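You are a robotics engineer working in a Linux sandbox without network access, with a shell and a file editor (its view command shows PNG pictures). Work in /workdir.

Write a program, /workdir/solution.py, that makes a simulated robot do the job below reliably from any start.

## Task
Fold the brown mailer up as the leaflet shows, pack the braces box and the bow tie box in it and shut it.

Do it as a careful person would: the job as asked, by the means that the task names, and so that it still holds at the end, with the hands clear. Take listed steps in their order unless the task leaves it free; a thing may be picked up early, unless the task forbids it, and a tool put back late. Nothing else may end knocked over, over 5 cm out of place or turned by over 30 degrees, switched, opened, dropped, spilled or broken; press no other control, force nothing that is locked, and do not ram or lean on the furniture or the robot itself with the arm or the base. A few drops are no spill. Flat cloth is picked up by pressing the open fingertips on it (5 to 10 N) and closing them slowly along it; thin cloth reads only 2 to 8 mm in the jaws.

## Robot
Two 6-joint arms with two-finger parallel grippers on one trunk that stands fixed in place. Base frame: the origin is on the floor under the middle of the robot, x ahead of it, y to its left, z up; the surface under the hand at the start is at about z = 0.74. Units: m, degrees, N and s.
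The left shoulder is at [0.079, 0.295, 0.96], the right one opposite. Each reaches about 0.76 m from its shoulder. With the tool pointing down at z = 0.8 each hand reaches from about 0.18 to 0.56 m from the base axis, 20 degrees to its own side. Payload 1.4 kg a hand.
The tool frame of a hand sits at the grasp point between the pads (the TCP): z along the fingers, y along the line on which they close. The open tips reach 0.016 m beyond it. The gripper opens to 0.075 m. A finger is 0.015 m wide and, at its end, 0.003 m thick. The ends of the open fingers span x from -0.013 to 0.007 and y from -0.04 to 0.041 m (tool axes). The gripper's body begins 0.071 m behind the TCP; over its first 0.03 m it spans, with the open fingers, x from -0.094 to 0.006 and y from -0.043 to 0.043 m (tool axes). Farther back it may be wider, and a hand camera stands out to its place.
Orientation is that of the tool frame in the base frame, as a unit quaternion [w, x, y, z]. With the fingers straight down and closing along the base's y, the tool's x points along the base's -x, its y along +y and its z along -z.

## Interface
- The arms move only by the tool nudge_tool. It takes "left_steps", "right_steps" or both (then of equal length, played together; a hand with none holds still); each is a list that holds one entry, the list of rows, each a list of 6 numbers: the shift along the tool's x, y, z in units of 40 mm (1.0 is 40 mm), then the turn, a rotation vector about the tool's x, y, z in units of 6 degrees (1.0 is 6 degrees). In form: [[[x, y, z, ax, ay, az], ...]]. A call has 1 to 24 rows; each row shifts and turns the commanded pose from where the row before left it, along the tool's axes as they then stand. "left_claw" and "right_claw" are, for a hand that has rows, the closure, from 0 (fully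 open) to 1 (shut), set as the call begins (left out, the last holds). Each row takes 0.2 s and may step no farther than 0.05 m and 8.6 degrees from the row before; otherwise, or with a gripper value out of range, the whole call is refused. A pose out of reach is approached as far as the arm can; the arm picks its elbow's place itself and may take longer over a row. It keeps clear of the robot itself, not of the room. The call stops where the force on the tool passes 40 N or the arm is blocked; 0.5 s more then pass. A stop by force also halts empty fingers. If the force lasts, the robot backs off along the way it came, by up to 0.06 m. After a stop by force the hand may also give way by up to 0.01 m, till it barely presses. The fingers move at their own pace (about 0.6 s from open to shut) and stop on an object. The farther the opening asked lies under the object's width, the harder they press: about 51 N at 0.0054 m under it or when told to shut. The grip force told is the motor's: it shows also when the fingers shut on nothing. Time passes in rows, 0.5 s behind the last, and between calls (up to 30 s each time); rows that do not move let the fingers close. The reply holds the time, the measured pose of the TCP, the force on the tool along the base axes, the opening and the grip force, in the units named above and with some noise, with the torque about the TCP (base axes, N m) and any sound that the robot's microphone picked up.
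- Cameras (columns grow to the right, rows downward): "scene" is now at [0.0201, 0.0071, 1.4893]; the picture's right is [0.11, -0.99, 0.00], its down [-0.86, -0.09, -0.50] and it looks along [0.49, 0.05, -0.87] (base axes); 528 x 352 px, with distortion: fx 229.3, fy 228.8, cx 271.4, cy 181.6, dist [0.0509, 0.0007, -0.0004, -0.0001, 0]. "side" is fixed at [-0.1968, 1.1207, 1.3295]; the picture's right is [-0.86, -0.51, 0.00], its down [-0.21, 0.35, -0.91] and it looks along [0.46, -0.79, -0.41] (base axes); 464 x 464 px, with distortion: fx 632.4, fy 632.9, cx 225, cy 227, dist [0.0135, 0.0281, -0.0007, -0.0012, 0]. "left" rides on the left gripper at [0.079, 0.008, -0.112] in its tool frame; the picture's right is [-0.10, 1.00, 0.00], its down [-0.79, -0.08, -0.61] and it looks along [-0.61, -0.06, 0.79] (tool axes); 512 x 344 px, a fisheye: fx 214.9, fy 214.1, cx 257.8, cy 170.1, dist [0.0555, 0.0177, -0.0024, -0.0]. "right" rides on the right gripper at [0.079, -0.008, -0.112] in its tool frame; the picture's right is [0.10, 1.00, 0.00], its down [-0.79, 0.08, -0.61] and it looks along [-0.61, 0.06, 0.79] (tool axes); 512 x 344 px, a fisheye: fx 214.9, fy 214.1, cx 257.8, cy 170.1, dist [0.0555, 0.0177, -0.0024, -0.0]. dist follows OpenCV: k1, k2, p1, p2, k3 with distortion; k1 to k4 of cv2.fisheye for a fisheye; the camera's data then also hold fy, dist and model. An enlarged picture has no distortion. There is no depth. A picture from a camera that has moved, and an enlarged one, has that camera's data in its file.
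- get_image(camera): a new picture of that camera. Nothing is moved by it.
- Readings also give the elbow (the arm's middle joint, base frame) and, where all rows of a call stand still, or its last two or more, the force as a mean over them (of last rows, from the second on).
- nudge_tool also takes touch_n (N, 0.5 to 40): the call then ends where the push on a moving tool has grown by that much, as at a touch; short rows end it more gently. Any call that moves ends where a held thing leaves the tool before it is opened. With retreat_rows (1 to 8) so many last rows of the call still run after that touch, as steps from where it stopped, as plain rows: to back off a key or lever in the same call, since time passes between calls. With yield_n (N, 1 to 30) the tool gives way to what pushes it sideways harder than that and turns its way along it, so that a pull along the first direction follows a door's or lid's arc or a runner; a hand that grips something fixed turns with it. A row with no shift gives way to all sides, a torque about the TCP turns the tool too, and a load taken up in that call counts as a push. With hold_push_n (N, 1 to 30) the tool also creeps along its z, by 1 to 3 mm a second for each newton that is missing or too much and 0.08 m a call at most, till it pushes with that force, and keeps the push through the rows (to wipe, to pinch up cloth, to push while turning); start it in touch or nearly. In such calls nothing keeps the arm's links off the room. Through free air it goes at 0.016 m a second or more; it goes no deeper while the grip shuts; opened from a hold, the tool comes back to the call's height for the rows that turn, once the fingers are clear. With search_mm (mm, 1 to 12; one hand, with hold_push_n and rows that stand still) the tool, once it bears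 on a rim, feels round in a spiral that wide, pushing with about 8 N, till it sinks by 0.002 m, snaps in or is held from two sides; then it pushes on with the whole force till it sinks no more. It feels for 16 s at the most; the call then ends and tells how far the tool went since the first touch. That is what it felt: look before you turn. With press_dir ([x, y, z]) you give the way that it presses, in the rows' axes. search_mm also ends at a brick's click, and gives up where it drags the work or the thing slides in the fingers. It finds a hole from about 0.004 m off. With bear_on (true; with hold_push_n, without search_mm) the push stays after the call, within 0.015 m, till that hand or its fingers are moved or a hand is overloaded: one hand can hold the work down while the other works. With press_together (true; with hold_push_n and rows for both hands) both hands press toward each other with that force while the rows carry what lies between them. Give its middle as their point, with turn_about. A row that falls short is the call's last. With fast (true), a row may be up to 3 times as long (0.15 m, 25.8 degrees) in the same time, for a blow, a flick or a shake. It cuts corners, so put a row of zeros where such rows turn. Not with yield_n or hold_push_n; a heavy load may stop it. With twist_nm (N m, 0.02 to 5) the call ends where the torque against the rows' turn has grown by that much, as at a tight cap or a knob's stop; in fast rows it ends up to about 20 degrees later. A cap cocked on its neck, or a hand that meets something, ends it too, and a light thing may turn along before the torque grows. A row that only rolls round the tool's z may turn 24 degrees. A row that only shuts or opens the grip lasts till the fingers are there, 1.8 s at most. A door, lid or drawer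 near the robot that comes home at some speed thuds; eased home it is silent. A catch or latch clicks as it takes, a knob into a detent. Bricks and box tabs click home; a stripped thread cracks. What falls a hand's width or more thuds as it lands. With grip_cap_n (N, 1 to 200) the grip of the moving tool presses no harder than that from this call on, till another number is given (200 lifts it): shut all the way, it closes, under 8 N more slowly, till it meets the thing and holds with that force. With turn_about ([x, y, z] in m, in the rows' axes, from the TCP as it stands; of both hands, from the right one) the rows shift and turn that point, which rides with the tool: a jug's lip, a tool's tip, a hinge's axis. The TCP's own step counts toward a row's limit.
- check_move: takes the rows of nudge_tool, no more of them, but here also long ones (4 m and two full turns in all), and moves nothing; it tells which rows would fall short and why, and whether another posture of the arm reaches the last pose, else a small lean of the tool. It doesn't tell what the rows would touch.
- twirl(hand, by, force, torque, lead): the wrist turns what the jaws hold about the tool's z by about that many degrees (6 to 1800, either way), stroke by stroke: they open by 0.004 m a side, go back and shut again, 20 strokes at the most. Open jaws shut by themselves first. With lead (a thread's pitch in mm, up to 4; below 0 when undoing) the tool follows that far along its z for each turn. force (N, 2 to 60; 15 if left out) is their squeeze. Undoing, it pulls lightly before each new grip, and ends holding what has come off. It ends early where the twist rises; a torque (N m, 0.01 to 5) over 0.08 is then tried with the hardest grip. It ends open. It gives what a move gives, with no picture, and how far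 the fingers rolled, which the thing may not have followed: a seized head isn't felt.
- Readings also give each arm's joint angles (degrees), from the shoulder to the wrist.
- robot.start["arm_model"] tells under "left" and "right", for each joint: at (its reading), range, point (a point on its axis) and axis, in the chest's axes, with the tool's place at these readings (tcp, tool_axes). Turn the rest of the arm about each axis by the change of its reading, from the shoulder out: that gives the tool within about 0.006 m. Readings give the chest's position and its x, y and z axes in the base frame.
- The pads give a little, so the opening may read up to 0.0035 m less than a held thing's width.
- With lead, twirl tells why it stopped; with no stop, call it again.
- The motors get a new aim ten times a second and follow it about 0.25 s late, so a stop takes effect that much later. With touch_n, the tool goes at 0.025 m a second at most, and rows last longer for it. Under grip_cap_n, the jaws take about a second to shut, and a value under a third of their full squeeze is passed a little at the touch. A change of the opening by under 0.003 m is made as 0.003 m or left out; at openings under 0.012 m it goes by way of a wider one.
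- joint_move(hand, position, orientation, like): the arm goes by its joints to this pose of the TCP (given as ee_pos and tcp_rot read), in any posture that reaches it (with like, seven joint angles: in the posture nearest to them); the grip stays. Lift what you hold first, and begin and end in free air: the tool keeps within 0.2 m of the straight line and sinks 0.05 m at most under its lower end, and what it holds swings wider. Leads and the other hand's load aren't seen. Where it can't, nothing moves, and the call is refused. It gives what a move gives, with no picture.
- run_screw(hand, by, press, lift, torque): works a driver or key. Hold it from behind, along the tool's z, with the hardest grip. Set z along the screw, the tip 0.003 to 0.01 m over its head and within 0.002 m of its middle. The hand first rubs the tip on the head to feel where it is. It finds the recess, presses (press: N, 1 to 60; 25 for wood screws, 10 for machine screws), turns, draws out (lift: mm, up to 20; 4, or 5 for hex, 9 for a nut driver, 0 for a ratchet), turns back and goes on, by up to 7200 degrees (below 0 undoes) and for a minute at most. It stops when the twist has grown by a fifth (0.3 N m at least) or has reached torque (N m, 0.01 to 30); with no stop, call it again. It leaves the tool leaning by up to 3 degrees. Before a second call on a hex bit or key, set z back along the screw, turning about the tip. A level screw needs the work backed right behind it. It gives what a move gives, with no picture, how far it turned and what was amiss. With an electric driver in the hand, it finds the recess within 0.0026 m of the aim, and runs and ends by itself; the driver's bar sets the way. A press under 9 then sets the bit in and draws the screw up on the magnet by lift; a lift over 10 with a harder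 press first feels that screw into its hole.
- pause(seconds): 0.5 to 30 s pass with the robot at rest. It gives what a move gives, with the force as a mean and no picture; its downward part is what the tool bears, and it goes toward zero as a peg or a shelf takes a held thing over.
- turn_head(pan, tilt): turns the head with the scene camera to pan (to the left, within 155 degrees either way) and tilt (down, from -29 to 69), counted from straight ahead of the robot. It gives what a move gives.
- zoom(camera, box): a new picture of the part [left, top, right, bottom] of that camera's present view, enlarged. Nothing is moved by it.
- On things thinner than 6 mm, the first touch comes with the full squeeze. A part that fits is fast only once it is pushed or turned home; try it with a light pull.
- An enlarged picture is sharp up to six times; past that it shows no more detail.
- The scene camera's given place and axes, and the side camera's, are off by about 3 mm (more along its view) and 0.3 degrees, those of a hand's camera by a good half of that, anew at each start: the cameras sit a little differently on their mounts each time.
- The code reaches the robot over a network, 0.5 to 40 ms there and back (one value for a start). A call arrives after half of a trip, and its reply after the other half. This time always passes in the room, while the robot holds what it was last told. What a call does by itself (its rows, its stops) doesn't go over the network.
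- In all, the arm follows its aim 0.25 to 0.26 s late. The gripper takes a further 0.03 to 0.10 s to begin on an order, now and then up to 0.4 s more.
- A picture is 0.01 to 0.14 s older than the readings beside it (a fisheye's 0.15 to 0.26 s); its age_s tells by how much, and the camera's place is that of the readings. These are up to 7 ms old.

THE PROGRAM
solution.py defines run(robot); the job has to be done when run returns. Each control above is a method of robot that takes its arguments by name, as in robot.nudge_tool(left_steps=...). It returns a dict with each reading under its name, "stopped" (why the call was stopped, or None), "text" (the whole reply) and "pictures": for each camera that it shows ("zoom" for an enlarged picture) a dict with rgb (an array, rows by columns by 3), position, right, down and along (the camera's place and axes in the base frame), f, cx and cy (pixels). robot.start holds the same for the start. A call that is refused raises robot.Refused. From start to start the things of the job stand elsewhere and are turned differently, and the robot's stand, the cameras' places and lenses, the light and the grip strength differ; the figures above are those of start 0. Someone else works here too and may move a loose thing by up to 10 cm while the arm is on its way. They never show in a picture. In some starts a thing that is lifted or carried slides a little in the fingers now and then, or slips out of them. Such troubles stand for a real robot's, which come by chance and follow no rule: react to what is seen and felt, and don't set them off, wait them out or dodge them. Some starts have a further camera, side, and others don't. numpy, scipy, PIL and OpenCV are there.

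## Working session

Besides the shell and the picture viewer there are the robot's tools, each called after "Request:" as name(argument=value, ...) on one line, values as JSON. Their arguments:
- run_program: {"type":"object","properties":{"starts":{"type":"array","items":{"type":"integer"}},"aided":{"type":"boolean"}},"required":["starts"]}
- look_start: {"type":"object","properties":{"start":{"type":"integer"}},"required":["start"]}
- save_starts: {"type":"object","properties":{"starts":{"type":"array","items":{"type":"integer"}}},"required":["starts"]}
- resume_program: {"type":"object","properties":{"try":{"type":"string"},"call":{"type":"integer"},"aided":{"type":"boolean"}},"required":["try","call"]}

Start 0 reads:
time: 0.0
left_ee_pos: [0.3308, 0.2174, 1.001]
left_tcp_rot: [0.003, 0.002, 1.0, 0.002]
left_ft_force: [-0.3, 0.4, -0.8]
left_moment: [-0.02, 0.0, 0.03]
left_finger_gap: 0.0749
left_finger_force: 0.1
left_joint angles: [14.9, 11.7, 0.0, 86.9, 81.3, 90.3, 14.6]
left_elbow: [0.131, 0.2809, 1.219]
right_ee_pos: [0.2613, -0.0834, 1.0072]
right_tcp_rot: [0.004, -0.002, 1.0, 0.0]
right_ft_force: [-1.1, -0.7, -0.2]
right_moment: [0.0, 0.01, 0.0]
right_finger_gap: 0.0749
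right_finger_force: 0.1
right_joint angles: [41.6, 12.2, 0.0, 84.8, 82.7, 90.2, 41.3]
right_elbow: [0.116, -0.2499, 1.2179]
chest position: [0.0, -0.0001, 0.96]
chest axes: [[1.0, -0.0002, 0.0], [0.0002, 1.0, 0.0], [0.0, 0.0, 1.0]]
head pan, tilt: [6.2, 60.2]
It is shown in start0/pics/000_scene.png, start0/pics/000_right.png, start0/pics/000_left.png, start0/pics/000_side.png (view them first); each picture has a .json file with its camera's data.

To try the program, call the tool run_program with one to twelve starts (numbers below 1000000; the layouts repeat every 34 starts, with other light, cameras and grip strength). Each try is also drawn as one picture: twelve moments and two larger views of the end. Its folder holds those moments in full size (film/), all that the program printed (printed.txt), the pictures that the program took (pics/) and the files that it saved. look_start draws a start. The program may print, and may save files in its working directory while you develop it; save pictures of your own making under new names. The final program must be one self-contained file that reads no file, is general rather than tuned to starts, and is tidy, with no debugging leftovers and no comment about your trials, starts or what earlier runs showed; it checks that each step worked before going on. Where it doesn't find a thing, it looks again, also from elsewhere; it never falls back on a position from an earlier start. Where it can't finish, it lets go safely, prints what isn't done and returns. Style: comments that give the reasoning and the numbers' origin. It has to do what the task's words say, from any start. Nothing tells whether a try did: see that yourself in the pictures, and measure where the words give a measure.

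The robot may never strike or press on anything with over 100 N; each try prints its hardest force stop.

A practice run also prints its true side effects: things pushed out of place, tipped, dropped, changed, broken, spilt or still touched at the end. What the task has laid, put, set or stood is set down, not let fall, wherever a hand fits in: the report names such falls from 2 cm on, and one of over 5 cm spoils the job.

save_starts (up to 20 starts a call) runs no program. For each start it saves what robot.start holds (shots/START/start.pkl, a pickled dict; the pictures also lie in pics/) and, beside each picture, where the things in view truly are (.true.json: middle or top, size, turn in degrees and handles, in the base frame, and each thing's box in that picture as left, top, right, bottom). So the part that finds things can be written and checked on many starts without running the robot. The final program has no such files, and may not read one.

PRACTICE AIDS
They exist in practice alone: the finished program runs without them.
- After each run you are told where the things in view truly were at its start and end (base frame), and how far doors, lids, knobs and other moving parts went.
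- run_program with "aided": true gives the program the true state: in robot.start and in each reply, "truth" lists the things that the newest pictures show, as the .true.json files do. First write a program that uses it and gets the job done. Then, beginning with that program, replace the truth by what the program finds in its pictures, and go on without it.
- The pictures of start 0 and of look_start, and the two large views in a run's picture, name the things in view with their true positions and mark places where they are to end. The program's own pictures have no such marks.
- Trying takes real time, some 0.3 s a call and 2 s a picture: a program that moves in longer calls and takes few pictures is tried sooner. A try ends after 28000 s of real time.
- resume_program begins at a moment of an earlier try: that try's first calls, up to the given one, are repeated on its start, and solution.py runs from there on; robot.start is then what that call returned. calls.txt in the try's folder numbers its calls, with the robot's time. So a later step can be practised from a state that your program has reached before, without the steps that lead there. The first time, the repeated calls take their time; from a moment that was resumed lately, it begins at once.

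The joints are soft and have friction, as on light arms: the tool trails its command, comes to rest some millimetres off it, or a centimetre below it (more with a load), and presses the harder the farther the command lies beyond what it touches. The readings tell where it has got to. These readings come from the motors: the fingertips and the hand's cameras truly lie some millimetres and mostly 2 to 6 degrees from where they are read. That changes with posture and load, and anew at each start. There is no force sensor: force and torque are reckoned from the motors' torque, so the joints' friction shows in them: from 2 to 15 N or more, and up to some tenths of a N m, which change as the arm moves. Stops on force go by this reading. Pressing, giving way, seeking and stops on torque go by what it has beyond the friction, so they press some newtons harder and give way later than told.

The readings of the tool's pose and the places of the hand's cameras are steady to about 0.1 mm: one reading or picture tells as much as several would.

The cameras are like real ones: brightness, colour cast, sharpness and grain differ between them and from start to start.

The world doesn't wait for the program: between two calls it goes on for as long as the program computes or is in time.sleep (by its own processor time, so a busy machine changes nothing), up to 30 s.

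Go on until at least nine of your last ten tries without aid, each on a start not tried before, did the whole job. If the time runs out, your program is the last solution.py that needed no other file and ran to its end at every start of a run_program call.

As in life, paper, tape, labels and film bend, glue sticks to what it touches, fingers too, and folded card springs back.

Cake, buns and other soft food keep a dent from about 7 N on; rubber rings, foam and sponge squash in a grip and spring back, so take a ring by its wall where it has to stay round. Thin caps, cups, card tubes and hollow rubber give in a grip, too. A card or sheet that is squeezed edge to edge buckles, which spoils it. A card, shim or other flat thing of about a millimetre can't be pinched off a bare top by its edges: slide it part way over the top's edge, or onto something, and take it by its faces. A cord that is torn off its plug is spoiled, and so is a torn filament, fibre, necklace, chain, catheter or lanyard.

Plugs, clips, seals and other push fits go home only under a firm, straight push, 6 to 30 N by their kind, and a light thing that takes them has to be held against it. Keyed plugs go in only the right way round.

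```bash
cd /workdir; ls -laR . | head -60; cat start0/pics/*.json; nproc; free -g; python3 --version
```

```text
.:
total 16
drwxr-xr-x  4 agent agent 4096 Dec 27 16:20 .
drwxr-xr-x 22 root  root  4096 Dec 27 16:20 ..
drwxr-xr-x  2 agent agent 4096 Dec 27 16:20 pics
drwxr-xr-x  3 agent agent 4096 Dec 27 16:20 start0

./pics:
total 8
drwxr-xr-x 2 agent agent 4096 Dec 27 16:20 .
drwxr-xr-x 4 agent agent 4096 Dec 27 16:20 ..

./start0:
total 12
drwxr-xr-x 3 agent agent 4096 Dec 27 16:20 .
drwxr-xr-x 4 agent agent 4096 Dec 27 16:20 ..
drwxr-xr-x 2 agent agent 4096 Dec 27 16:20 pics

./start0/pics:
total 1032
drwxr-xr-x 2 agent agent   4096 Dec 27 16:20 .
drwxr-xr-x 3 agent agent   4096 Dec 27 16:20 ..
-rw-r--r-- 1 agent agent    273 Jan  1  1970 000_left.json
-rw-r--r-- 1 agent agent 237314 Jan  1  1970 000_left.png
-rw-r--r-- 1 agent agent    272 Jan  1  1970 000_right.json
-rw-r--r-- 1 agent agent 227775 Jan  1  1970 000_right.png
-rw-r--r-- 1 agent agent    277 Jan  1  1970 000_scene.json
-rw-r--r-- 1 agent agent 252451 Jan  1  1970 000_scene.png
-rw-r--r-- 1 agent agent    279 Jan  1  1970 000_side.json
-rw-r--r-- 1 agent agent 310535 Jan  1  1970 000_side.png
{"position": [0.2515, 0.2244, 1.1131], "right": [0.1018, 0.9948, 0.0036], "down": [0.7848, -0.0825, 0.6143], "along": [0.6114, -0.0597, -0.7891], "f": 214.9, "cx": 257.8, "cy": 170.1, "fy": 214.1, "dist": [0.0555, 0.0177, -0.0024, -0.0], "model": "fisheye", "age_s": 0.168}{"position": [0.1819, -0.0923, 1.1195], "right": [-0.1028, 0.9947, -0.0005], "down": [0.7836, 0.0813, 0.616], "along": [0.6127, 0.0629, -0.7878], "f": 214.9, "cx": 257.8, "cy": 170.1, "fy": 214.1, "dist": [0.0555, 0.0177, -0.0024, -0.0], "model": "fisheye", "age_s": 0.18}{"position": [0.0201, 0.0071, 1.4893], "right": [0.1079, -0.9942, 0.0], "down":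 [-0.8623, -0.0936, -0.4976], "along": [0.4947, 0.0537, -0.8674], "f": 229.3, "cx": 271.4, "cy": 181.6, "fy": 228.8, "dist": [0.0509, 0.0007, -0.0004, -0.0001, 0], "model": "radial", "age_s": 0.039}{"position": [-0.1968, 1.1207, 1.3295], "right": [-0.8612, -0.5082, 0.0], "down": [-0.2077, 0.3519, -0.9127], "along": [0.4639, -0.7861, -0.4086], "f": 632.4, "cx": 225.0, "cy": 227.0, "fy": 632.9, "dist": [0.0135, 0.0281, -0.0007, -0.0012, 0], "model": "radial", "age_s": 0.082}2
               total        used        free      shared  buff/cache   available
Mem:               3           0           3           0           0           3
Swap:              0           0           0
Python 3.13.15
```

View /workdir/start0/pics/000_scene.png

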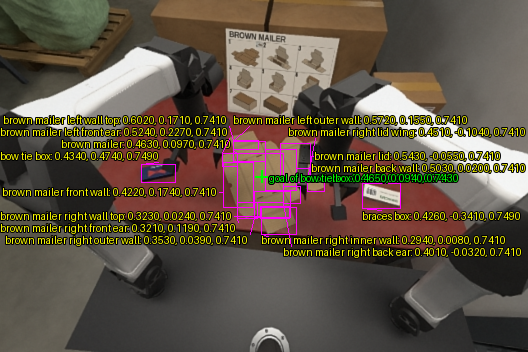

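View /workdir/start0/pics/000_right.png

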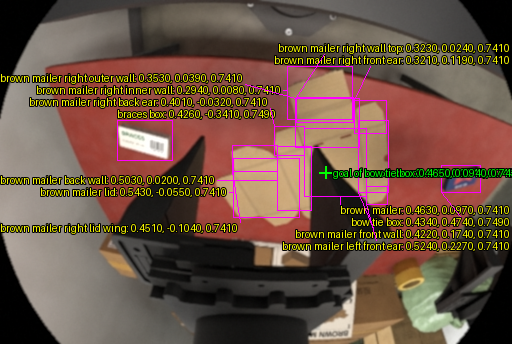

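View /workdir/start0/pics/000_left.png

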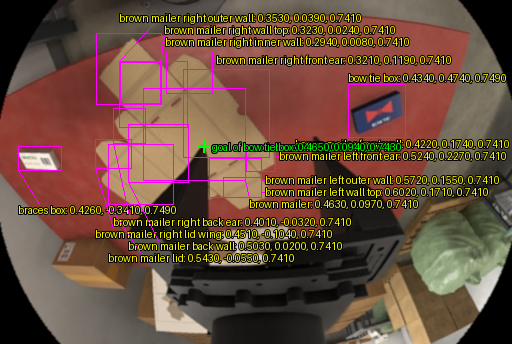

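View /workdir/start0/pics/000_side.png

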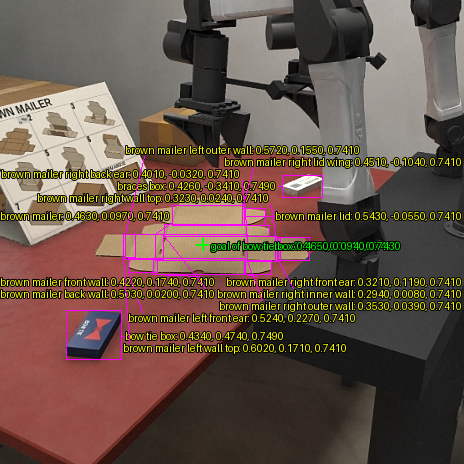

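Request:
save_starts(starts=[0,1,2,3,4,5,6,7,8,9,10,11,12,13,14,15,16,17,18,19])

```text
shots/0: start.pkl, pics/000_scene.true.json, pics/000_right.true.json, pics/000_left.true.json, pics/000_side.true.json
shots/1: start.pkl, pics/000_scene.true.json, pics/000_right.true.json, pics/000_left.true.json, pics/000_side.true.json
shots/2: start.pkl, pics/000_scene.true.json, pics/000_right.true.json, pics/000_left.true.json, pics/000_side.true.json
shots/3: start.pkl, pics/000_scene.true.json, pics/000_right.true.json, pics/000_left.true.json, pics/000_side.true.json
shots/4: start.pkl, pics/000_scene.true.json, pics/000_right.true.json, pics/000_left.true.json, pics/000_side.true.json
shots/5: start.pkl, pics/000_scene.true.json, pics/000_right.true.json, pics/000_left.true.json, pics/000_side.true.json
shots/6: start.pkl, pics/000_scene.true.json, pics/000_right.true.json, pics/000_left.true.json, pics/000_side.true.json
shots/7: start.pkl, pics/000_scene.true.json, pics/000_right.true.json, pics/000_left.true.json, pics/000_side.true.json
shots/8: start.pkl, pics/000_scene.true.json, pics/000_right.true.json, pics/000_left.true.json, pics/000_side.true.json
shots/9: start.pkl, pics/000_scene.true.json, pics/000_right.true.json, pics/000_left.true.json, pics/000_side.true.json
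shots/10: start.pkl, pics/000_scene.true.json, pics/000_right.true.json, pics/000_left.true.json, pics/000_side.true.json
shots/11: start.pkl, pics/000_scene.true.json, pics/000_right.true.json, pics/000_left.true.json, pics/000_side.true.json
shots/12: start.pkl, pics/000_scene.true.json, pics/000_right.true.json, pics/000_left.true.json, pics/000_side.true.json
shots/13: start.pkl, pics/000_scene.true.json, pics/000_right.true.json, pics/000_left.true.json, pics/000_side.true.json
shots/14: start.pkl, pics/000_scene.true.json, pics/000_right.true.json, pics/000_left.true.json, pics/000_side.true.json
shots/15: start.pkl, pics/000_scene.true.json, pics/000_right.true.json, pics/000_left.true.json, pics/000_side.true.json
shots/16: start.pkl, pics/000_scene.true.json, pics/000_right.true.json, pics/000_left.true.json, pics/000_side.true.json
shots/17: start.pkl, pics/000_scene.true.json, pics/000_right.true.json, pics/000_left.true.json, pics/000_side.true.json
shots/18: start.pkl, pics/000_scene.true.json, pics/000_right.true.json, pics/000_left.true.json, pics/000_side.true.json
shots/19: start.pkl, pics/000_scene.true.json, pics/000_right.true.json, pics/000_left.true.json, pics/000_side.true.json
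```

```bash
cd /workdir; ls -R shots | head -40; cat shots/0/pics/*scene*.true.json 2>/dev/null || find shots/0; pip list 2>/dev/null
```

```text
shots:
0
1
10
11
12
13
14
15
16
17
18
19
2
3
4
5
6
7
8
9

shots/0:
pics
start.pkl

shots/0/pics:
000_left.json
000_left.png
000_left.true.json
000_right.json
000_right.png
000_right.true.json
000_scene.json
000_scene.png
000_scene.true.json
000_side.json
000_side.png
000_side.true.json

{"time_s": 0.0, "things": [{"name": "brown mailer", "centre": [0.463, 0.097, 0.741], "size": [0.186, 0.113, 0.003], "yaw": -152.0, "tilt": 0, "foot_top_z": [0.74, 0.743], "box": [237, 153, 283, 202]}, {"name": "braces box", "centre": [0.426, -0.341, 0.749], "size": [0.12, 0.052, 0.018], "yaw": 78.0, "tilt": 0, "foot_top_z": [0.74, 0.758], "box": [362, 183, 400, 208]}, {"name": "brown mailer inside", "top": [0.465, 0.094, 0.743], "size": [0.142, 0.086], "yaw": -152.0}, {"name": "bow tie box", "centre": [0.434, 0.474, 0.749], "size": [0.11, 0.055, 0.018], "yaw": 112.0, "tilt": 0, "foot_top_z": [0.74, 0.758], "box": [141, 164, 175, 182]}, {"name": "brown mailer right front ear", "centre": [0.321, 0.119, 0.741], "handles": [[0.306, 0.107, 0.741]], "moves": "turns", "axis": [-0.47, 0.88, 0.0], "pivot": [0.342, 0.133, 0.741], "now": -0.0, "shut_open": [90.0, 0.0], "box": [237, 202, 257, 218]}, {"name": "brown mailer front wall", "centre": [0.422, 0.174, 0.741], "moves": "turns", "axis": [0.88, 0.47, 0.0], "pivot": [0.436, 0.147, 0.741], "now": 0.0, "shut_open": [90.0, 0.0], "box": [223, 162, 253, 207]}, {"name": "brown mailer right inner wall", "centre": [0.294, 0.008, 0.741], "handles": [[0.274, -0.002, 0.741]], "moves": "turns", "axis": [-0.47, 0.88, 0.0], "pivot": [0.32, 0.022, 0.741], "now": 0.0, "shut_open": [90.0, 0.0], "box": [261, 207, 296,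 234]}, {"name": "brown mailer right wall top", "centre": [0.323, 0.024, 0.741], "moves": "turns", "axis": [-0.47, 0.88, 0.0], "pivot": [0.326, 0.025, 0.741], "now": 0.0, "shut_open": [90.0, 0.0], "box": [260, 206, 289, 218]}, {"name": "brown mailer right back ear", "centre": [0.401, -0.032, 0.741], "handles": [[0.382, -0.038, 0.741]], "moves": "turns", "axis": [-0.47, 0.88, 0.0], "pivot": [0.424, -0.022, 0.741], "now": 0.0, "shut_open": [90.0, 0.0], "box": [283, 186, 300, 203]}, {"name": "brown mailer right outer wall", "centre": [0.353, 0.039, 0.741], "moves": "turns", "axis": [-0.47, 0.88, 0.0], "pivot": [0.38, 0.054, 0.741], "now": -0.0, "shut_open": [90.0, 0.0], "box": [254, 191, 290, 217]}, {"name": "brown mailer right lid wing", "centre": [0.451, -0.104, 0.741], "handles": [[0.437, -0.125, 0.741]], "moves": "turns", "axis": [-0.47, 0.88, 0.0], "pivot": [0.47, -0.092, 0.741], "now": 0.0, "shut_open": [90.0, 0.0], "box": [307, 179, 324, 191]}, {"name": "brown mailer left front ear", "centre": [0.524, 0.227, 0.741], "handles": [[0.543, 0.232, 0.741]], "moves": "turns", "axis": [0.47, -0.88, 0.0], "pivot": [0.501, 0.217, 0.741], "now": -0.0, "shut_open": [90.0, 0.0], "box": [222, 153, 237, 166]}, {"name": "brown mailer left outer wall", "centre": [0.572, 0.155, 0.741], "moves": "turns", "axis": [0.47, -0.88, 0.0], "pivot": [0.545, 0.141, 0.741], "now": -0.0, "shut_open": [90.0, 0.0], "box": [233, 141, 265, 161]}, {"name": "brown mailer back wall", "centre": [0.503, 0.02, 0.741], "moves": "turns", "axis": [-0.88, -0.47, 0.0], "pivot": [0.489, 0.047, 0.741], "now": -0.0, "shut_open": [90.0, 0.0], "box": [265, 149, 296, 190]}, {"name": "brown mailer left wall top", "centre": [0.602, 0.171, 0.741], "moves": "turns", "axis": [0.47, -0.88, 0.0], "pivot": [0.599, 0.169, 0.741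], "now": 0.0, "shut_open": [90.0, 0.0], "box": [233, 140, 258, 149]}, {"name": "brown mailer lid", "centre": [0.543, -0.055, 0.741], "moves": "turns", "axis": [-0.88, -0.47, 0.0], "pivot": [0.518, -0.007, 0.741], "now": -0.0, "shut_open": [90.0, 0.0], "box": [280, 143, 310, 182]}]}
```

Request:
save_starts(starts=[20,21,22,23,24,25,26,27,28,29,30,31,32,33])

```text
shots/20: start.pkl, pics/000_scene.true.json, pics/000_right.true.json, pics/000_left.true.json, pics/000_side.true.json
shots/21: start.pkl, pics/000_scene.true.json, pics/000_right.true.json, pics/000_left.true.json, pics/000_side.true.json
shots/22: start.pkl, pics/000_scene.true.json, pics/000_right.true.json, pics/000_left.true.json, pics/000_side.true.json
shots/23: start.pkl, pics/000_scene.true.json, pics/000_right.true.json, pics/000_left.true.json, pics/000_side.true.json
shots/24: start.pkl, pics/000_scene.true.json, pics/000_right.true.json, pics/000_left.true.json, pics/000_side.true.json
shots/25: start.pkl, pics/000_scene.true.json, pics/000_right.true.json, pics/000_left.true.json, pics/000_side.true.json
shots/26: start.pkl, pics/000_scene.true.json, pics/000_right.true.json, pics/000_left.true.json, pics/000_side.true.json
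shots/27: start.pkl, pics/000_scene.true.json, pics/000_right.true.json, pics/000_left.true.json, pics/000_side.true.json
shots/28: start.pkl, pics/000_scene.true.json, pics/000_right.true.json, pics/000_left.true.json, pics/000_side.true.json
shots/29: start.pkl, pics/000_scene.true.json, pics/000_right.true.json, pics/000_left.true.json, pics/000_side.true.json
shots/30: start.pkl, pics/000_scene.true.json, pics/000_right.true.json, pics/000_left.true.json, pics/000_side.true.json
shots/31: start.pkl, pics/000_scene.true.json, pics/000_right.true.json, pics/000_left.true.json, pics/000_side.true.json
shots/32: start.pkl, pics/000_scene.true.json, pics/000_right.true.json, pics/000_left.true.json, pics/000_side.true.json
shots/33: start.pkl, pics/000_scene.true.json, pics/000_right.true.json, pics/000_left.true.json, pics/000_side.true.json
```

```bash
cd /workdir; python3 -c "
import pickle, numpy as np
s=pickle.load(open('shots/0/start.pkl','rb'))
for k,v in s.items():
    if k=='pictures':
        for c,p in v.items(): print(c,{a:(b if a!='rgb' else b.shape) for a,b in p.items()})
    else: print(k,':',v)
import cv2, scipy; print(cv2.__version__, scipy.__version__, np.__version__)
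"
python3 -c "import matplotlib; print('mpl')"; python3 -c "import mujoco; print('mj')"; which gcc g++ cc
```

```text
stopped : None
text : time: 0.0
left_ee_pos: [0.3308, 0.2174, 1.001]
left_tcp_rot: [0.003, 0.002, 1.0, 0.002]
left_ft_force: [-0.3, 0.4, -0.8]
left_moment: [-0.02, 0.0, 0.03]
left_finger_gap: 0.0749
left_finger_force: 0.1
left_joint angles: [14.9, 11.7, 0.0, 86.9, 81.3, 90.3, 14.6]
left_elbow: [0.131, 0.2809, 1.219]
right_ee_pos: [0.2613, -0.0834, 1.0072]
right_tcp_rot: [0.004, -0.002, 1.0, 0.0]
right_ft_force: [-1.1, -0.7, -0.2]
right_moment: [0.0, 0.01, 0.0]
right_finger_gap: 0.0749
right_finger_force: 0.1
right_joint angles: [41.6, 12.2, 0.0, 84.8, 82.7, 90.2, 41.3]
right_elbow: [0.116, -0.2499, 1.2179]
chest position: [0.0, -0.0001, 0.96]
chest axes: [[1.0, -0.0002, 0.0], [0.0002, 1.0, 0.0], [0.0, 0.0, 1.0]]
head pan, tilt: [6.2, 60.2]
time : 0.0
left_ee_pos : [0.3308, 0.2174, 1.001]
left_tcp_rot : [0.003, 0.002, 1.0, 0.002]
left_ft_force : [-0.3, 0.4, -0.8]
left_moment : [-0.02, 0.0, 0.03]
left_finger_gap : 0.0749
left_finger_force : 0.1
left_joint angles : [14.9, 11.7, 0.0, 86.9, 81.3, 90.3, 14.6]
left_elbow : [0.131, 0.2809, 1.219]
right_ee_pos : [0.2613, -0.0834, 1.0072]
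right_tcp_rot : [0.004, -0.002, 1.0, 0.0]
right_ft_force : [-1.1, -0.7, -0.2]
right_moment : [0.0, 0.01, 0.0]
right_finger_gap : 0.0749
right_finger_force : 0.1
right_joint angles : [41.6, 12.2, 0.0, 84.8, 82.7, 90.2, 41.3]
right_elbow : [0.116, -0.2499, 1.2179]
chest position : [0.0, -0.0001, 0.96]
chest axes : [[1.0, -0.0002, 0.0], [0.0002, 1.0, 0.0], [0.0, 0.0, 1.0]]
head pan, tilt : [6.2, 60.2]
scene {'position': array([0.0201, 0.0071, 1.4893]), 'right': array([ 0.1079, -0.9942,  0.    ]), 'down': array([-0.8623, -0.0936, -0.4976]), 'along': array([ 0.4947,  0.0537, -0.8674]), 'f': 229.3, 'cx': 271.4, 'cy': 181.6, 'fy': 228.8, 'dist': array([ 0.0509,  0.0007, -0.0004, -0.0001,  0.    ]), 'model': 'radial', 'age_s': 0.039, 'rgb': (352, 528, 3)}
right {'position': array([ 0.1819, -0.0923,  1.1195]), 'right': array([-1.028e-01,  9.947e-01, -5.000e-04]), 'down': array([0.7836, 0.0813, 0.616 ]), 'along': array([ 0.6127,  0.0629, -0.7878]), 'f': 214.9, 'cx': 257.8, 'cy': 170.1, 'fy': 214.1, 'dist': array([ 0.0555,  0.0177, -0.0024, -0.    ]), 'model': 'fisheye', 'age_s': 0.18, 'rgb': (344, 512, 3)}
left {'position': array([0.2515, 0.2244, 1.1131]), 'right': array([0.1018, 0.9948, 0.0036]), 'down': array([ 0.7848, -0.0825,  0.6143]), 'along': array([ 0.6114, -0.0597, -0.7891]), 'f': 214.9, 'cx': 257.8, 'cy': 170.1, 'fy': 214.1, 'dist': array([ 0.0555,  0.0177, -0.0024, -0.    ]), 'model': 'fisheye', 'age_s': 0.168, 'rgb': (344, 512, 3)}
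side {'position': array([-0.1968,  1.1207,  1.3295]), 'right': array([-0.8612, -0.5082,  0.    ]), 'down': array([-0.2077,  0.3519, -0.9127]), 'along': array([ 0.4639, -0.7861, -0.4086]), 'f': 632.4, 'cx': 225.0, 'cy': 227.0, 'fy': 632.9, 'dist': array([ 0.0135,  0.0281, -0.0007, -0.0012,  0.    ]), 'model': 'radial', 'age_s': 0.082, 'rgb': (464, 464, 3)}
arm_model : {'left': {'at': [14.86, 11.66, 0.0, 86.89, 81.27, 90.28, 14.56], 'range': [[-148.0, 173.0], [-88.0, 118.0], [0.0, 0.0], [2.0, 175.0], [-88.0, 88.0], [2.0, 178.0], [-118.0, 118.0]], 'point': [[0.06, 0.3, -0.0409], [0.0793, 0.2948, 0.0], [0.0793, 0.2948, 0.0], [0.1309, 0.2812, 0.2586], [0.3737, 0.2168, 0.2815], [0.4121, 0.2066, 0.2076], [0.3741, 0.2169, 0.1722]], 'axis': [[0.0, 0.0, -1.0], [0.2564, 0.9666, 0.0], [0.0, 0.0, 0.0], [0.2564, 0.9666, 0.0], [0.2564, 0.9666, 0.0], [0.9666, -0.2564, 0.0033], [-0.0044, -0.0039, 1.0]], 'slides': [False, False, False, False, False, False, False], 'tcp': [0.3307, 0.2176, 0.041], 'tool_axes': [[-1.0, 0.0051, -0.0044], [0.0051, 1.0, 0.0039], [0.0044, 0.0039, -1.0]]}, 'right': {'at': [41.59, 12.16, 0.0, 84.84, 82.7, 90.22, 41.33], 'range': [[-148.0, 173.0], [-88.0, 118.0], [0.0, 0.0], [2.0, 175.0], [-88.0, 88.0], [2.0, 178.0], [-118.0, 118.0]], 'point': [[0.06, -0.3, -0.0409], [0.0749, -0.2867, 0.0], [0.0749, -0.2867, 0.0], [0.1165, -0.2498, 0.2581], [0.3039, -0.0835, 0.2878], [0.3337, -0.0571, 0.214], [0.3044, -0.0832, 0.1785]], 'axis': [[0.0, 0.0, 1.0], [-0.6638, 0.7479, 0.0], [0.0, 0.0, 0.0], [-0.6638, 0.7479, 0.0], [-0.6638, 0.7479, 0.0], [-0.7479, -0.6638, -0.0052], [0.0064, 0.0006, -1.0]], 'slides': [False, False, False, False, False, False, False], 'tcp': [0.2613, -0.0834, 0.0472], 'tool_axes': [[-1.0, -0.0046, -0.0064], [-0.0046, 1.0, 0.0006], [0.0064, 0.0006, -1.0]]}}
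4.12.0 1.16.1 2.3.5
mjTraceback (most recent call last):
  File "<string>", line 1, in <module>
    import matplotlib; print('mpl')
    ^^^^^^^^^^^^^^^^^
ModuleNotFoundError: No module named 'matplotlib'
which: no gcc in (/usr/local/sbin:/usr/local/bin:/usr/sbin:/usr/bin:/sbin:/bin)
which: no g++ in (/usr/local/sbin:/usr/local/bin:/usr/sbin:/usr/bin:/sbin:/bin)
which: no cc in (/usr/local/sbin:/usr/local/bin:/usr/sbin:/usr/bin:/sbin:/bin)
```

```bash
cd /workdir; mkdir -p v; python3 -c "
import cv2, numpy as np, os, json
ims=[]
for s in range(34):
    im=cv2.imread(f'shots/{s}/pics/000_scene.png')
    print(s, im.shape, os.path.exists(f'shots/{s}/pics/000_side.png'))
    im=cv2.resize(im,(528,352))
    cv2.putText(im,str(s),(5,25),0,0.8,(0,255,255),2)
    ims.append(im)
ims+= [np.zeros_like(ims[0])]*2
for k in range(3):
    g=np.vstack([np.hstack(ims[k*12+r*3:k*12+r*3+3]) for r in range(4)])
    cv2.imwrite(f'v/grid{k}.png',g)
for s in range(34):
    t=json.load(open(f'shots/{s}/pics/000_scene.true.json'))
    print(s,[(x['name'],x.get('centre',x.get('top')),x['size'],x['yaw']) for x in t['things'] if 'size' in x and 'inside' not in x['name']])
"

```

```text
0 (352, 528, 3) True
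1 (352, 528, 3) True
2 (352, 528, 3) True
3 (352, 528, 3) True
4 (352, 528, 3) True
5 (352, 528, 3) True
6 (352, 528, 3) True
7 (352, 528, 3) True
8 (352, 528, 3) True
9 (352, 528, 3) True
10 (352, 528, 3) True
11 (352, 528, 3) True
12 (352, 528, 3) True
13 (352, 528, 3) True
14 (352, 528, 3) True
15 (352, 528, 3) True
16 (352, 528, 3) True
17 (352, 528, 3) True
18 (352, 528, 3) True
19 (352, 528, 3) True
20 (352, 528, 3) True
21 (352, 528, 3) True
22 (352, 528, 3) True
23 (352, 528, 3) True
24 (352, 528, 3) True
25 (352, 528, 3) True
26 (352, 528, 3) True
27 (352, 528, 3) True
28 (352, 528, 3) True
29 (352, 528, 3) True
30 (352, 528, 3) True
31 (352, 528, 3) True
32 (352, 528, 3) True
33 (352, 528, 3) True
0 [('brown mailer', [0.463, 0.097, 0.741], [0.186, 0.113, 0.003], -152.0), ('braces box', [0.426, -0.341, 0.749], [0.12, 0.052, 0.018], 78.0), ('bow tie box', [0.434, 0.474, 0.749], [0.11, 0.055, 0.018], 112.0)]
1 [('brown mailer', [0.502, -0.087, 0.741], [0.186, 0.113, 0.003], 58.0), ('braces box', [0.561, -0.458, 0.749], [0.12, 0.052, 0.018], 61.0), ('bow tie box', [0.417, 0.412, 0.749], [0.11, 0.055, 0.018], -70.0)]
2 [('brown mailer', [0.448, -0.141, 0.741], [0.186, 0.113, 0.003], -82.0), ('braces box', [0.497, -0.549, 0.749], [0.12, 0.052, 0.018], -20.0), ('bow tie box', [0.565, 0.263, 0.749], [0.11, 0.055, 0.018], -151.0)]
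3 [('brown mailer', [0.405, 0.004, 0.741], [0.186, 0.113, 0.003], -142.0), ('braces box', [0.326, -0.359, 0.749], [0.12, 0.052, 0.018], 177.0), ('bow tie box', [0.437, 0.364, 0.749], [0.11, 0.055, 0.018], 86.0)]
4 [('brown mailer', [0.361, 0.025, 0.741], [0.186, 0.113, 0.003], 42.0), ('braces box', [0.407, -0.316, 0.749], [0.12, 0.052, 0.018], 21.0), ('bow tie box', [0.456, 0.374, 0.749], [0.11, 0.055, 0.018], 10.0)]
5 [('brown mailer', [0.463, -0.055, 0.741], [0.186, 0.113, 0.003], -26.0), ('braces box', [0.505, -0.284, 0.749], [0.12, 0.052, 0.018], -154.0), ('bow tie box', [0.333, 0.187, 0.749], [0.11, 0.055, 0.018], 12.0)]
6 [('brown mailer', [0.435, -0.064, 0.741], [0.186, 0.113, 0.003], 1.0), ('braces box', [0.558, -0.385, 0.749], [0.12, 0.052, 0.018], -9.0), ('bow tie box', [0.379, 0.285, 0.749], [0.11, 0.055, 0.018], 174.0)]
7 [('brown mailer', [0.461, 0.136, 0.741], [0.186, 0.113, 0.003], -14.0), ('braces box', [0.438, -0.329, 0.749], [0.12, 0.052, 0.018], -13.0), ('bow tie box', [0.294, 0.397, 0.749], [0.11, 0.055, 0.018], 35.0)]
8 [('brown mailer', [0.46, 0.067, 0.741], [0.186, 0.113, 0.003], -107.0), ('braces box', [0.4, -0.363, 0.749], [0.12, 0.052, 0.018], -58.0), ('bow tie box', [0.381, 0.378, 0.749], [0.11, 0.055, 0.018], -68.0)]
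9 [('brown mailer', [0.349, 0.031, 0.741], [0.186, 0.113, 0.003], 38.0), ('braces box', [0.332, -0.346, 0.749], [0.12, 0.052, 0.018], -149.0), ('bow tie box', [0.368, 0.365, 0.749], [0.11, 0.055, 0.018], -71.0)]
10 [('brown mailer', [0.464, 0.006, 0.741], [0.186, 0.113, 0.003], -58.0), ('braces box', [0.47, -0.401, 0.749], [0.12, 0.052, 0.018], 28.0), ('bow tie box', [0.655, 0.305, 0.749], [0.11, 0.055, 0.018], 65.0)]
11 [('brown mailer', [0.467, 0.075, 0.741], [0.186, 0.113, 0.003], -153.0), ('braces box', [0.446, -0.346, 0.749], [0.12, 0.052, 0.018], -72.0), ('bow tie box', [0.563, 0.375, 0.749], [0.11, 0.055, 0.018], 107.0)]
12 [('brown mailer', [0.405, 0.04, 0.741], [0.186, 0.113, 0.003], -155.0), ('braces box', [0.371, -0.371, 0.749], [0.12, 0.052, 0.018], 172.0), ('bow tie box', [0.373, 0.372, 0.749], [0.11, 0.055, 0.018], 50.0)]
13 [('brown mailer', [0.411, 0.033, 0.741], [0.186, 0.113, 0.003], -51.0), ('braces box', [0.394, -0.361, 0.749], [0.12, 0.052, 0.018], 109.0), ('bow tie box', [0.447, 0.335, 0.749], [0.11, 0.055, 0.018], 75.0)]
14 [('brown mailer', [0.467, -0.06, 0.741], [0.186, 0.113, 0.003], -78.0), ('braces box', [0.462, -0.351, 0.749], [0.12, 0.052, 0.018], 73.0), ('bow tie box', [0.512, 0.343, 0.749], [0.11, 0.055, 0.018], 11.0)]
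15 [('brown mailer', [0.519, -0.137, 0.741], [0.186, 0.113, 0.003], 28.0), ('braces box', [0.564, -0.394, 0.749], [0.12, 0.052, 0.018], 14.0), ('bow tie box', [0.505, 0.376, 0.749], [0.11, 0.055, 0.018], 108.0)]
16 [('brown mailer', [0.395, 0.029, 0.741], [0.186, 0.113, 0.003], -44.0), ('braces box', [0.38, -0.296, 0.749], [0.12, 0.052, 0.018], 103.0), ('bow tie box', [0.487, 0.408, 0.749], [0.11, 0.055, 0.018], 73.0)]
17 [('brown mailer', [0.453, 0.07, 0.741], [0.186, 0.113, 0.003], -151.0), ('braces box', [0.453, -0.288, 0.749], [0.12, 0.052, 0.018], -117.0), ('bow tie box', [0.425, 0.322, 0.749], [0.11, 0.055, 0.018], 155.0)]
18 [('brown mailer', [0.39, -0.023, 0.741], [0.186, 0.113, 0.003], -71.0), ('braces box', [0.448, -0.342, 0.749], [0.12, 0.052, 0.018], 10.0), ('bow tie box', [0.579, 0.23, 0.749], [0.11, 0.055, 0.018], -99.0)]
19 [('brown mailer', [0.353, 0.096, 0.741], [0.186, 0.113, 0.003], 38.0), ('braces box', [0.46, -0.17, 0.749], [0.12, 0.052, 0.018], 164.0), ('bow tie box', [0.495, 0.344, 0.749], [0.11, 0.055, 0.018], 132.0)]
20 [('brown mailer', [0.427, 0.084, 0.741], [0.186, 0.113, 0.003], -65.0), ('braces box', [0.435, -0.225, 0.749], [0.12, 0.052, 0.018], -173.0), ('bow tie box', [0.479, 0.365, 0.749], [0.11, 0.055, 0.018], 11.0)]
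21 [('brown mailer', [0.439, -0.086, 0.741], [0.186, 0.113, 0.003], -85.0), ('braces box', [0.559, -0.339, 0.749], [0.12, 0.052, 0.018], -162.0), ('bow tie box', [0.437, 0.261, 0.749], [0.11, 0.055, 0.018], 67.0)]
22 [('brown mailer', [0.406, -0.064, 0.741], [0.186, 0.113, 0.003], 33.0), ('braces box', [0.365, -0.403, 0.749], [0.12, 0.052, 0.018], -88.0), ('bow tie box', [0.398, 0.392, 0.749], [0.11, 0.055, 0.018], 108.0)]
23 [('brown mailer', [0.317, 0.029, 0.741], [0.186, 0.113, 0.003], -60.0), ('braces box', [0.439, -0.297, 0.749], [0.12, 0.052, 0.018], 148.0), ('bow tie box', [0.42, 0.385, 0.749], [0.11, 0.055, 0.018], 136.0)]
24 [('brown mailer', [0.359, 0.016, 0.741], [0.186, 0.113, 0.003], -64.0), ('braces box', [0.31, -0.264, 0.749], [0.12, 0.052, 0.018], 125.0), ('bow tie box', [0.415, 0.281, 0.749], [0.11, 0.055, 0.018], 70.0)]
25 [('brown mailer', [0.412, -0.033, 0.741], [0.186, 0.113, 0.003], -60.0), ('braces box', [0.482, -0.405, 0.749], [0.12, 0.052, 0.018], 30.0), ('bow tie box', [0.352, 0.284, 0.749], [0.11, 0.055, 0.018], -55.0)]
26 [('brown mailer', [0.415, 0.09, 0.741], [0.186, 0.113, 0.003], -143.0), ('braces box', [0.403, -0.347, 0.749], [0.12, 0.052, 0.018], -105.0), ('bow tie box', [0.384, 0.373, 0.749], [0.11, 0.055, 0.018], 151.0)]
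27 [('brown mailer', [0.444, -0.098, 0.741], [0.186, 0.113, 0.003], -143.0), ('braces box', [0.353, -0.501, 0.749], [0.12, 0.052, 0.018], -168.0), ('bow tie box', [0.364, 0.126, 0.749], [0.11, 0.055, 0.018], -154.0)]
28 [('brown mailer', [0.462, -0.128, 0.741], [0.186, 0.113, 0.003], -37.0), ('braces box', [0.458, -0.461, 0.749], [0.12, 0.052, 0.018], -90.0), ('bow tie box', [0.357, 0.131, 0.749], [0.11, 0.055, 0.018], -82.0)]
29 [('brown mailer', [0.49, -0.205, 0.741], [0.186, 0.113, 0.003], 38.0), ('braces box', [0.405, -0.464, 0.749], [0.12, 0.052, 0.018], -39.0), ('bow tie box', [0.497, 0.14, 0.749], [0.11, 0.055, 0.018], -120.0)]
30 [('brown mailer', [0.419, 0.064, 0.741], [0.186, 0.113, 0.003], -123.0), ('braces box', [0.486, -0.277, 0.749], [0.12, 0.052, 0.018], 100.0), ('bow tie box', [0.347, 0.428, 0.749], [0.11, 0.055, 0.018], -67.0)]
31 [('brown mailer', [0.484, -0.001, 0.741], [0.186, 0.113, 0.003], 48.0), ('braces box', [0.537, -0.365, 0.749], [0.12, 0.052, 0.018], 27.0), ('bow tie box', [0.558, 0.281, 0.749], [0.11, 0.055, 0.018], 30.0)]
32 [('brown mailer', [0.472, 0.026, 0.741], [0.186, 0.113, 0.003], -132.0), ('braces box', [0.518, -0.405, 0.749], [0.12, 0.052, 0.018], 131.0), ('bow tie box', [0.622, 0.286, 0.749], [0.11, 0.055, 0.018], -94.0)]
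33 [('brown mailer', [0.35, -0.066, 0.741], [0.186, 0.113, 0.003], -94.0), ('braces box', [0.349, -0.449, 0.749], [0.12, 0.052, 0.018], 81.0), ('bow tie box', [0.418, 0.261, 0.749], [0.11, 0.055, 0.018], -157.0)]
```

View /workdir/v/grid0.png

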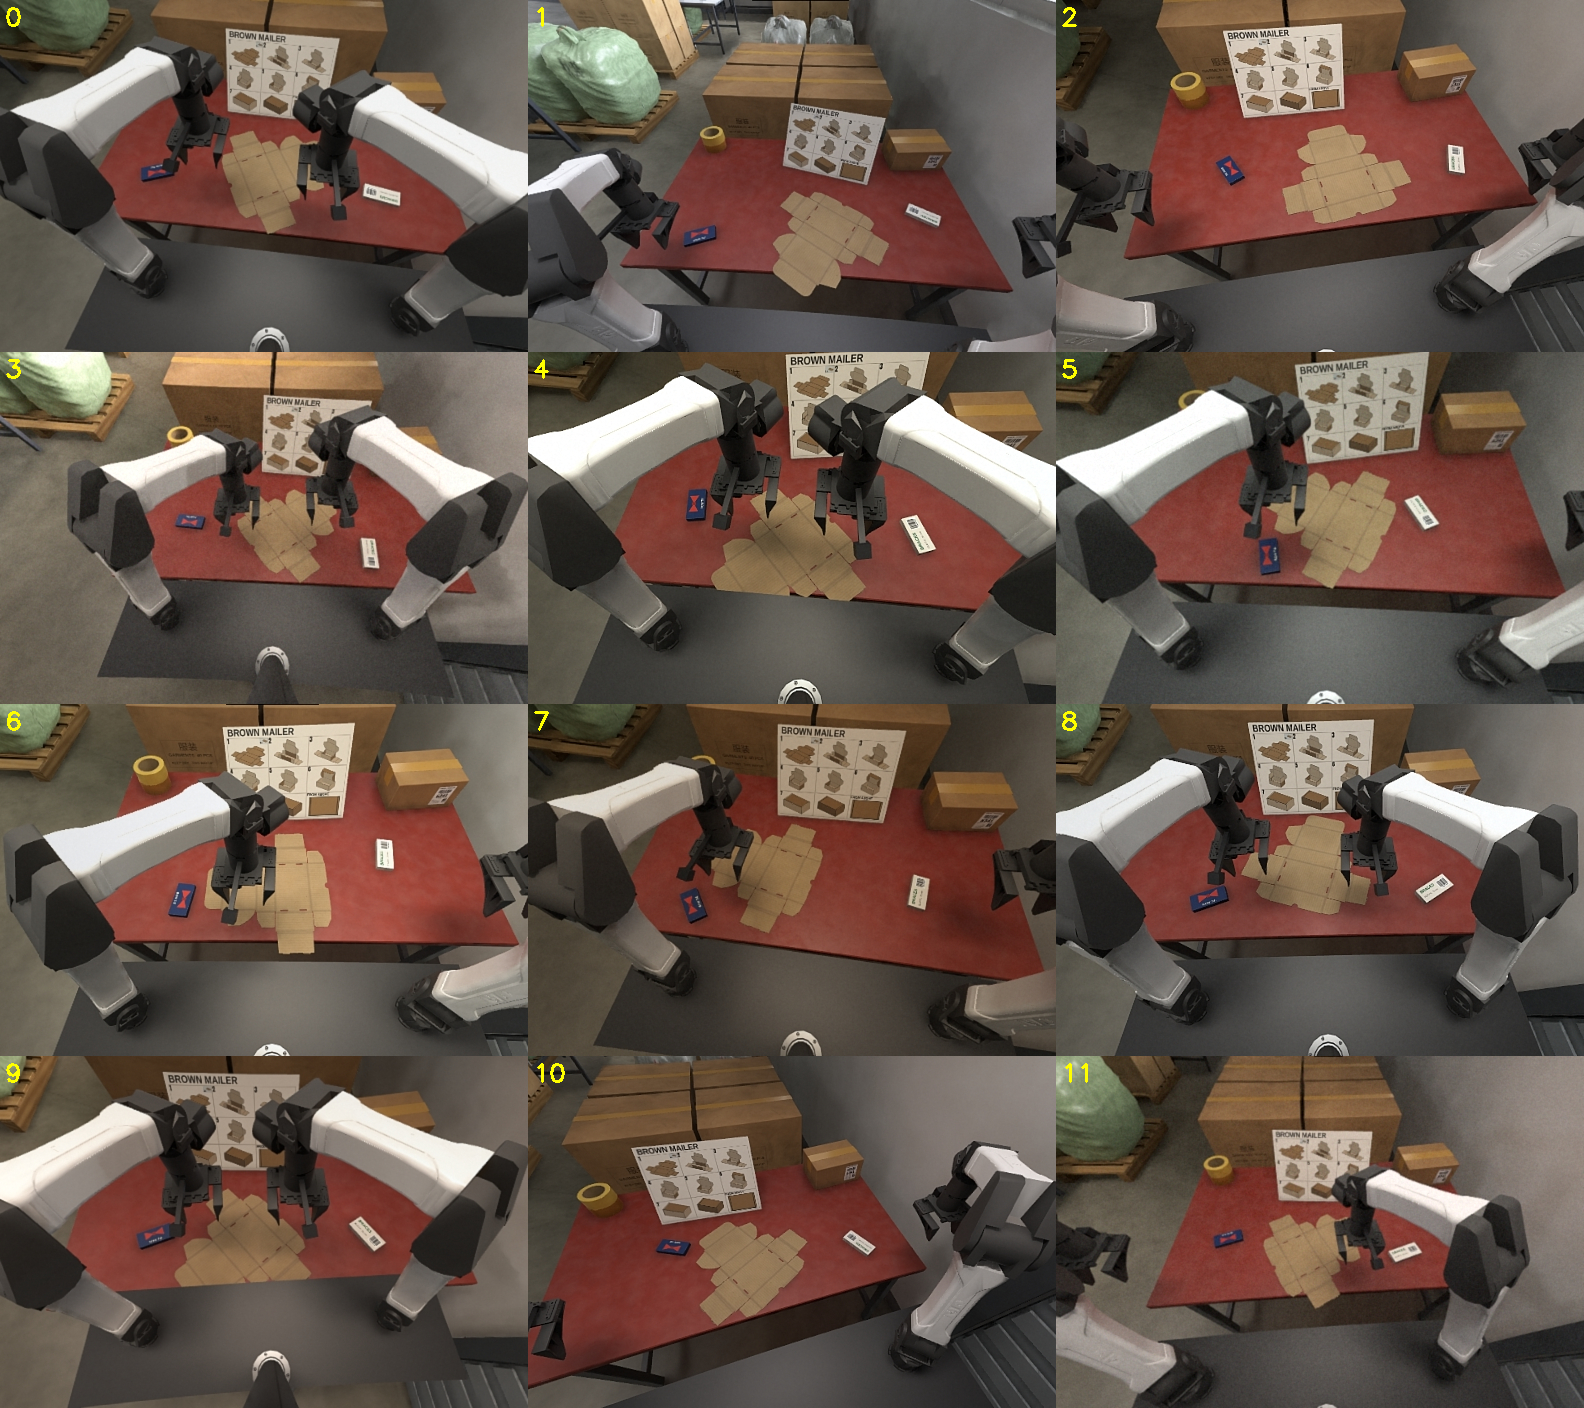

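```bash
cd /workdir; cat > solution.py <<'EOF'
import numpy as np, cv2
def save(n,r):
    for k,p in r['pictures'].items():
        cv2.imwrite(f'{n}_{k}.png',p['rgb'][:,:,::-1])
        print(n,k,{a:(b if a!='rgb' else b.shape) for a,b in p.items()})
def run(robot):
    print(robot.start.get('truth'))
    print([a for a in dir(robot) if not a.startswith('_')])
    save('a',robot.zoom(camera='scene',box=[160,20,300,120]))
    save('b',robot.zoom(camera='scene',box=[165,30,235,80]))
    save('c',robot.zoom(camera='scene',box=[220,30,290,80]))
    save('d',robot.zoom(camera='scene',box=[170,65,240,118]))
    save('e',robot.zoom(camera='scene',box=[222,62,292,115]))
    save('f',robot.zoom(camera='scene',box=[215,115,365,230]))
    save('g',robot.zoom(camera='side',box=[0,60,200,260]))
    r=robot.zoom(camera='side',box=[60,150,360,350]); save('h',r); print(r['text'])
EOF
```

```text
(no output)
```

Request:
run_program(starts=[2], aided=true)

```text
start 2: the program ran to its end; ended at 0 s after 8 calls; force stops 0; side effects: none; picture: runs/003_start2/film.png
truly, at the start (base frame, m): brown mailer middle [0.448, -0.141, 0.741], turned -82.0 degrees; braces box middle [0.497, -0.549, 0.749], turned -20.0 degrees; brown mailer inside top [0.452, -0.141, 0.743], turned -82.0 degrees; bow tie box middle [0.565, 0.263, 0.749], turned -151.0 degrees; brown mailer right inner wall middle [0.476, -0.33, 0.741], turned to 0.0 degrees (shut 90.0, open 0.0); brown mailer right front ear middle [0.38, -0.268, 0.741], turned to -0.0 degrees (shut 90.0, open 0.0); brown mailer right wall top middle [0.471, -0.298, 0.741], turned to 0.0 degrees (shut 90.0, open 0.0); brown mailer left inner wall middle [0.42, 0.048, 0.741], turned to 0.0 degrees (shut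 90.0, open 0.0); brown mailer right outer wall middle [0.466, -0.264, 0.741], turned to -0.0 degrees (shut 90.0, open 0.0)
truly, at the end (base frame, m): brown mailer middle [0.448, -0.141, 0.741], turned -82.0 degrees; braces box middle [0.497, -0.549, 0.749], turned -20.0 degrees; brown mailer inside top [0.452, -0.141, 0.743], turned -82.0 degrees; bow tie box middle [0.565, 0.263, 0.749], turned -151.0 degrees; brown mailer right inner wall middle [0.476, -0.33, 0.741], turned to 0.0 degrees (shut 90.0, open 0.0); brown mailer right front ear middle [0.38, -0.268, 0.741], turned to -0.0 degrees (shut 90.0, open 0.0); brown mailer right wall top middle [0.471, -0.298, 0.741], turned to 0.0 degrees (shut 90.0, open 0.0); brown mailer left inner wall middle [0.42, 0.048, 0.741], turned to 0.0 degrees (shut 90.0, open 0.0); brown mailer right outer wall middle [0.466, -0.264, 0.741], turned to -0.0 degrees (shut 90.0, open 0.0)
truly, parts that move: brown mailer right inner wall turns from 90 (shut) to 0 (open) degrees: 0 at the start, 0 to 0 on the way, 0 at the end; brown mailer right front ear turns from 90 (shut) to 0 (open) degrees: -0 at the start, -0 to -0 on the way, -0 at the end; brown mailer right wall top turns from 90 (shut) to 0 (open) degrees: 0 at the start, 0 to 0 on the way, 0 at the end; brown mailer left inner wall turns from 90 (shut) to 0 (open) degrees: 0 at the start, 0 to 0 on the way, 0 at the end; brown mailer right outer wall turns from 90 (shut) to 0 (open) degrees: -0 at the start, -0 to -0 on the way, -0 at the end
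: 'turns', 'axis': [0.99, 0.15, 0.0], 'pivot': [0.425, 0.018, 0.741], 'now': 0.0, 'shut_open': [90.0, 0.0]}, {'name': 'brown mailer right outer wall', 'centre': [0.466, -0.264, 0.741], 'moves': 'turns', 'axis': [-0.99, -0.15, 0.0], 'pivot': [0.462, -0.234, 0.741], 'now': -0.0, 'shut_open': [90.0, 0.0]}]
['Refused', 'start']
a zoom {'position': array([ 0.0212, -0.0096,  1.4908]), 'right': array([-0.1416, -0.9899,  0.    ]), 'down': array([-0.848 ,  0.1213, -0.516 ]), 'along': array([ 0.5108, -0.0731, -0.8566]), 'f': 905.5, 'cx': 411.8, 'cy': 575.3, 'age_s': 0.119, 'rgb': (354, 528, 3)}
b zoom {'position': array([ 0.0212, -0.0096,  1.4908]), 'right': array([-0.1416, -0.9899,  0.    ]), 'down': array([-0.848 ,  0.1213, -0.516 ]), 'along': array([ 0.5108, -0.073 , -0.8566]), 'f': 1805.0, 'cx': 771.5, 'cy': 1078.1, 'age_s': 0.129, 'rgb': (354, 528, 3)}
c zoom {'position': array([ 0.0212, -0.0096,  1.4908]), 'right': array([-0.1415, -0.9899,  0.    ]), 'down': array([-0.848 ,  0.1212, -0.516 ]), 'along': array([ 0.5108, -0.073 , -0.8566]), 'f': 1826.1, 'cx': 382.5, 'cy': 1091.9, 'age_s': 0.116, 'rgb': (354, 528, 3)}
d zoom {'position': array([ 0.0212, -0.0096,  1.4908]), 'right': array([-0.1415, -0.9899,  0.    ]), 'down': array([-0.848 ,  0.1212, -0.516 ]), 'along': array([ 0.5108, -0.073 , -0.8566]), 'f': 1683.0, 'cx': 706.7, 'cy': 778.9, 'age_s': 0.136, 'rgb': (354, 528, 3)}
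e zoom {'position': array([ 0.0212, -0.0096,  1.4908]), 'right': array([-0.1415, -0.9899,  0.    ]), 'down': array([-0.848 ,  0.1212, -0.516 ]), 'along': array([ 0.5108, -0.073 , -0.8566]), 'f': 1696.0, 'cx': 361.0, 'cy': 805.3, 'age_s': 0.113, 'rgb': (354, 528, 3)}
f zoom {'position': array([ 0.0212, -0.0096,  1.4908]), 'right': array([-0.1415, -0.9899,  0.    ]), 'down': array([-0.848 ,  0.1212, -0.516 ]), 'along': array([ 0.5108, -0.073 , -0.8566]), 'f': 768.3, 'cx': 207.4, 'cy': 204.8, 'age_s': 0.133, 'rgb': (354, 528, 3)}
g zoom {'position': array([ 1.1064, -0.8213,  1.2801]), 'right': array([0.7033, 0.7109, 0.    ]), 'down': array([ 0.3285, -0.325 , -0.8868]), 'along': array([-0.6305,  0.6237, -0.4621]), 'f': 800.7, 'cx': 520.0, 'cy': 386.9, 'age_s': 0.131, 'rgb': (464, 464, 3)}
h zoom {'position': array([ 1.1064, -0.8213,  1.2801]), 'right': array([0.7033, 0.7109, 0.    ]), 'down': array([ 0.3285, -0.325 , -0.8868]), 'along': array([-0.6305,  0.6237, -0.4621]), 'f': 533.0, 'cx': 254.5, 'cy': 196.3, 'age_s': 0.141, 'rgb': (464, 464, 3)}
1.55 times; it has an f, cx and cy of its own
```

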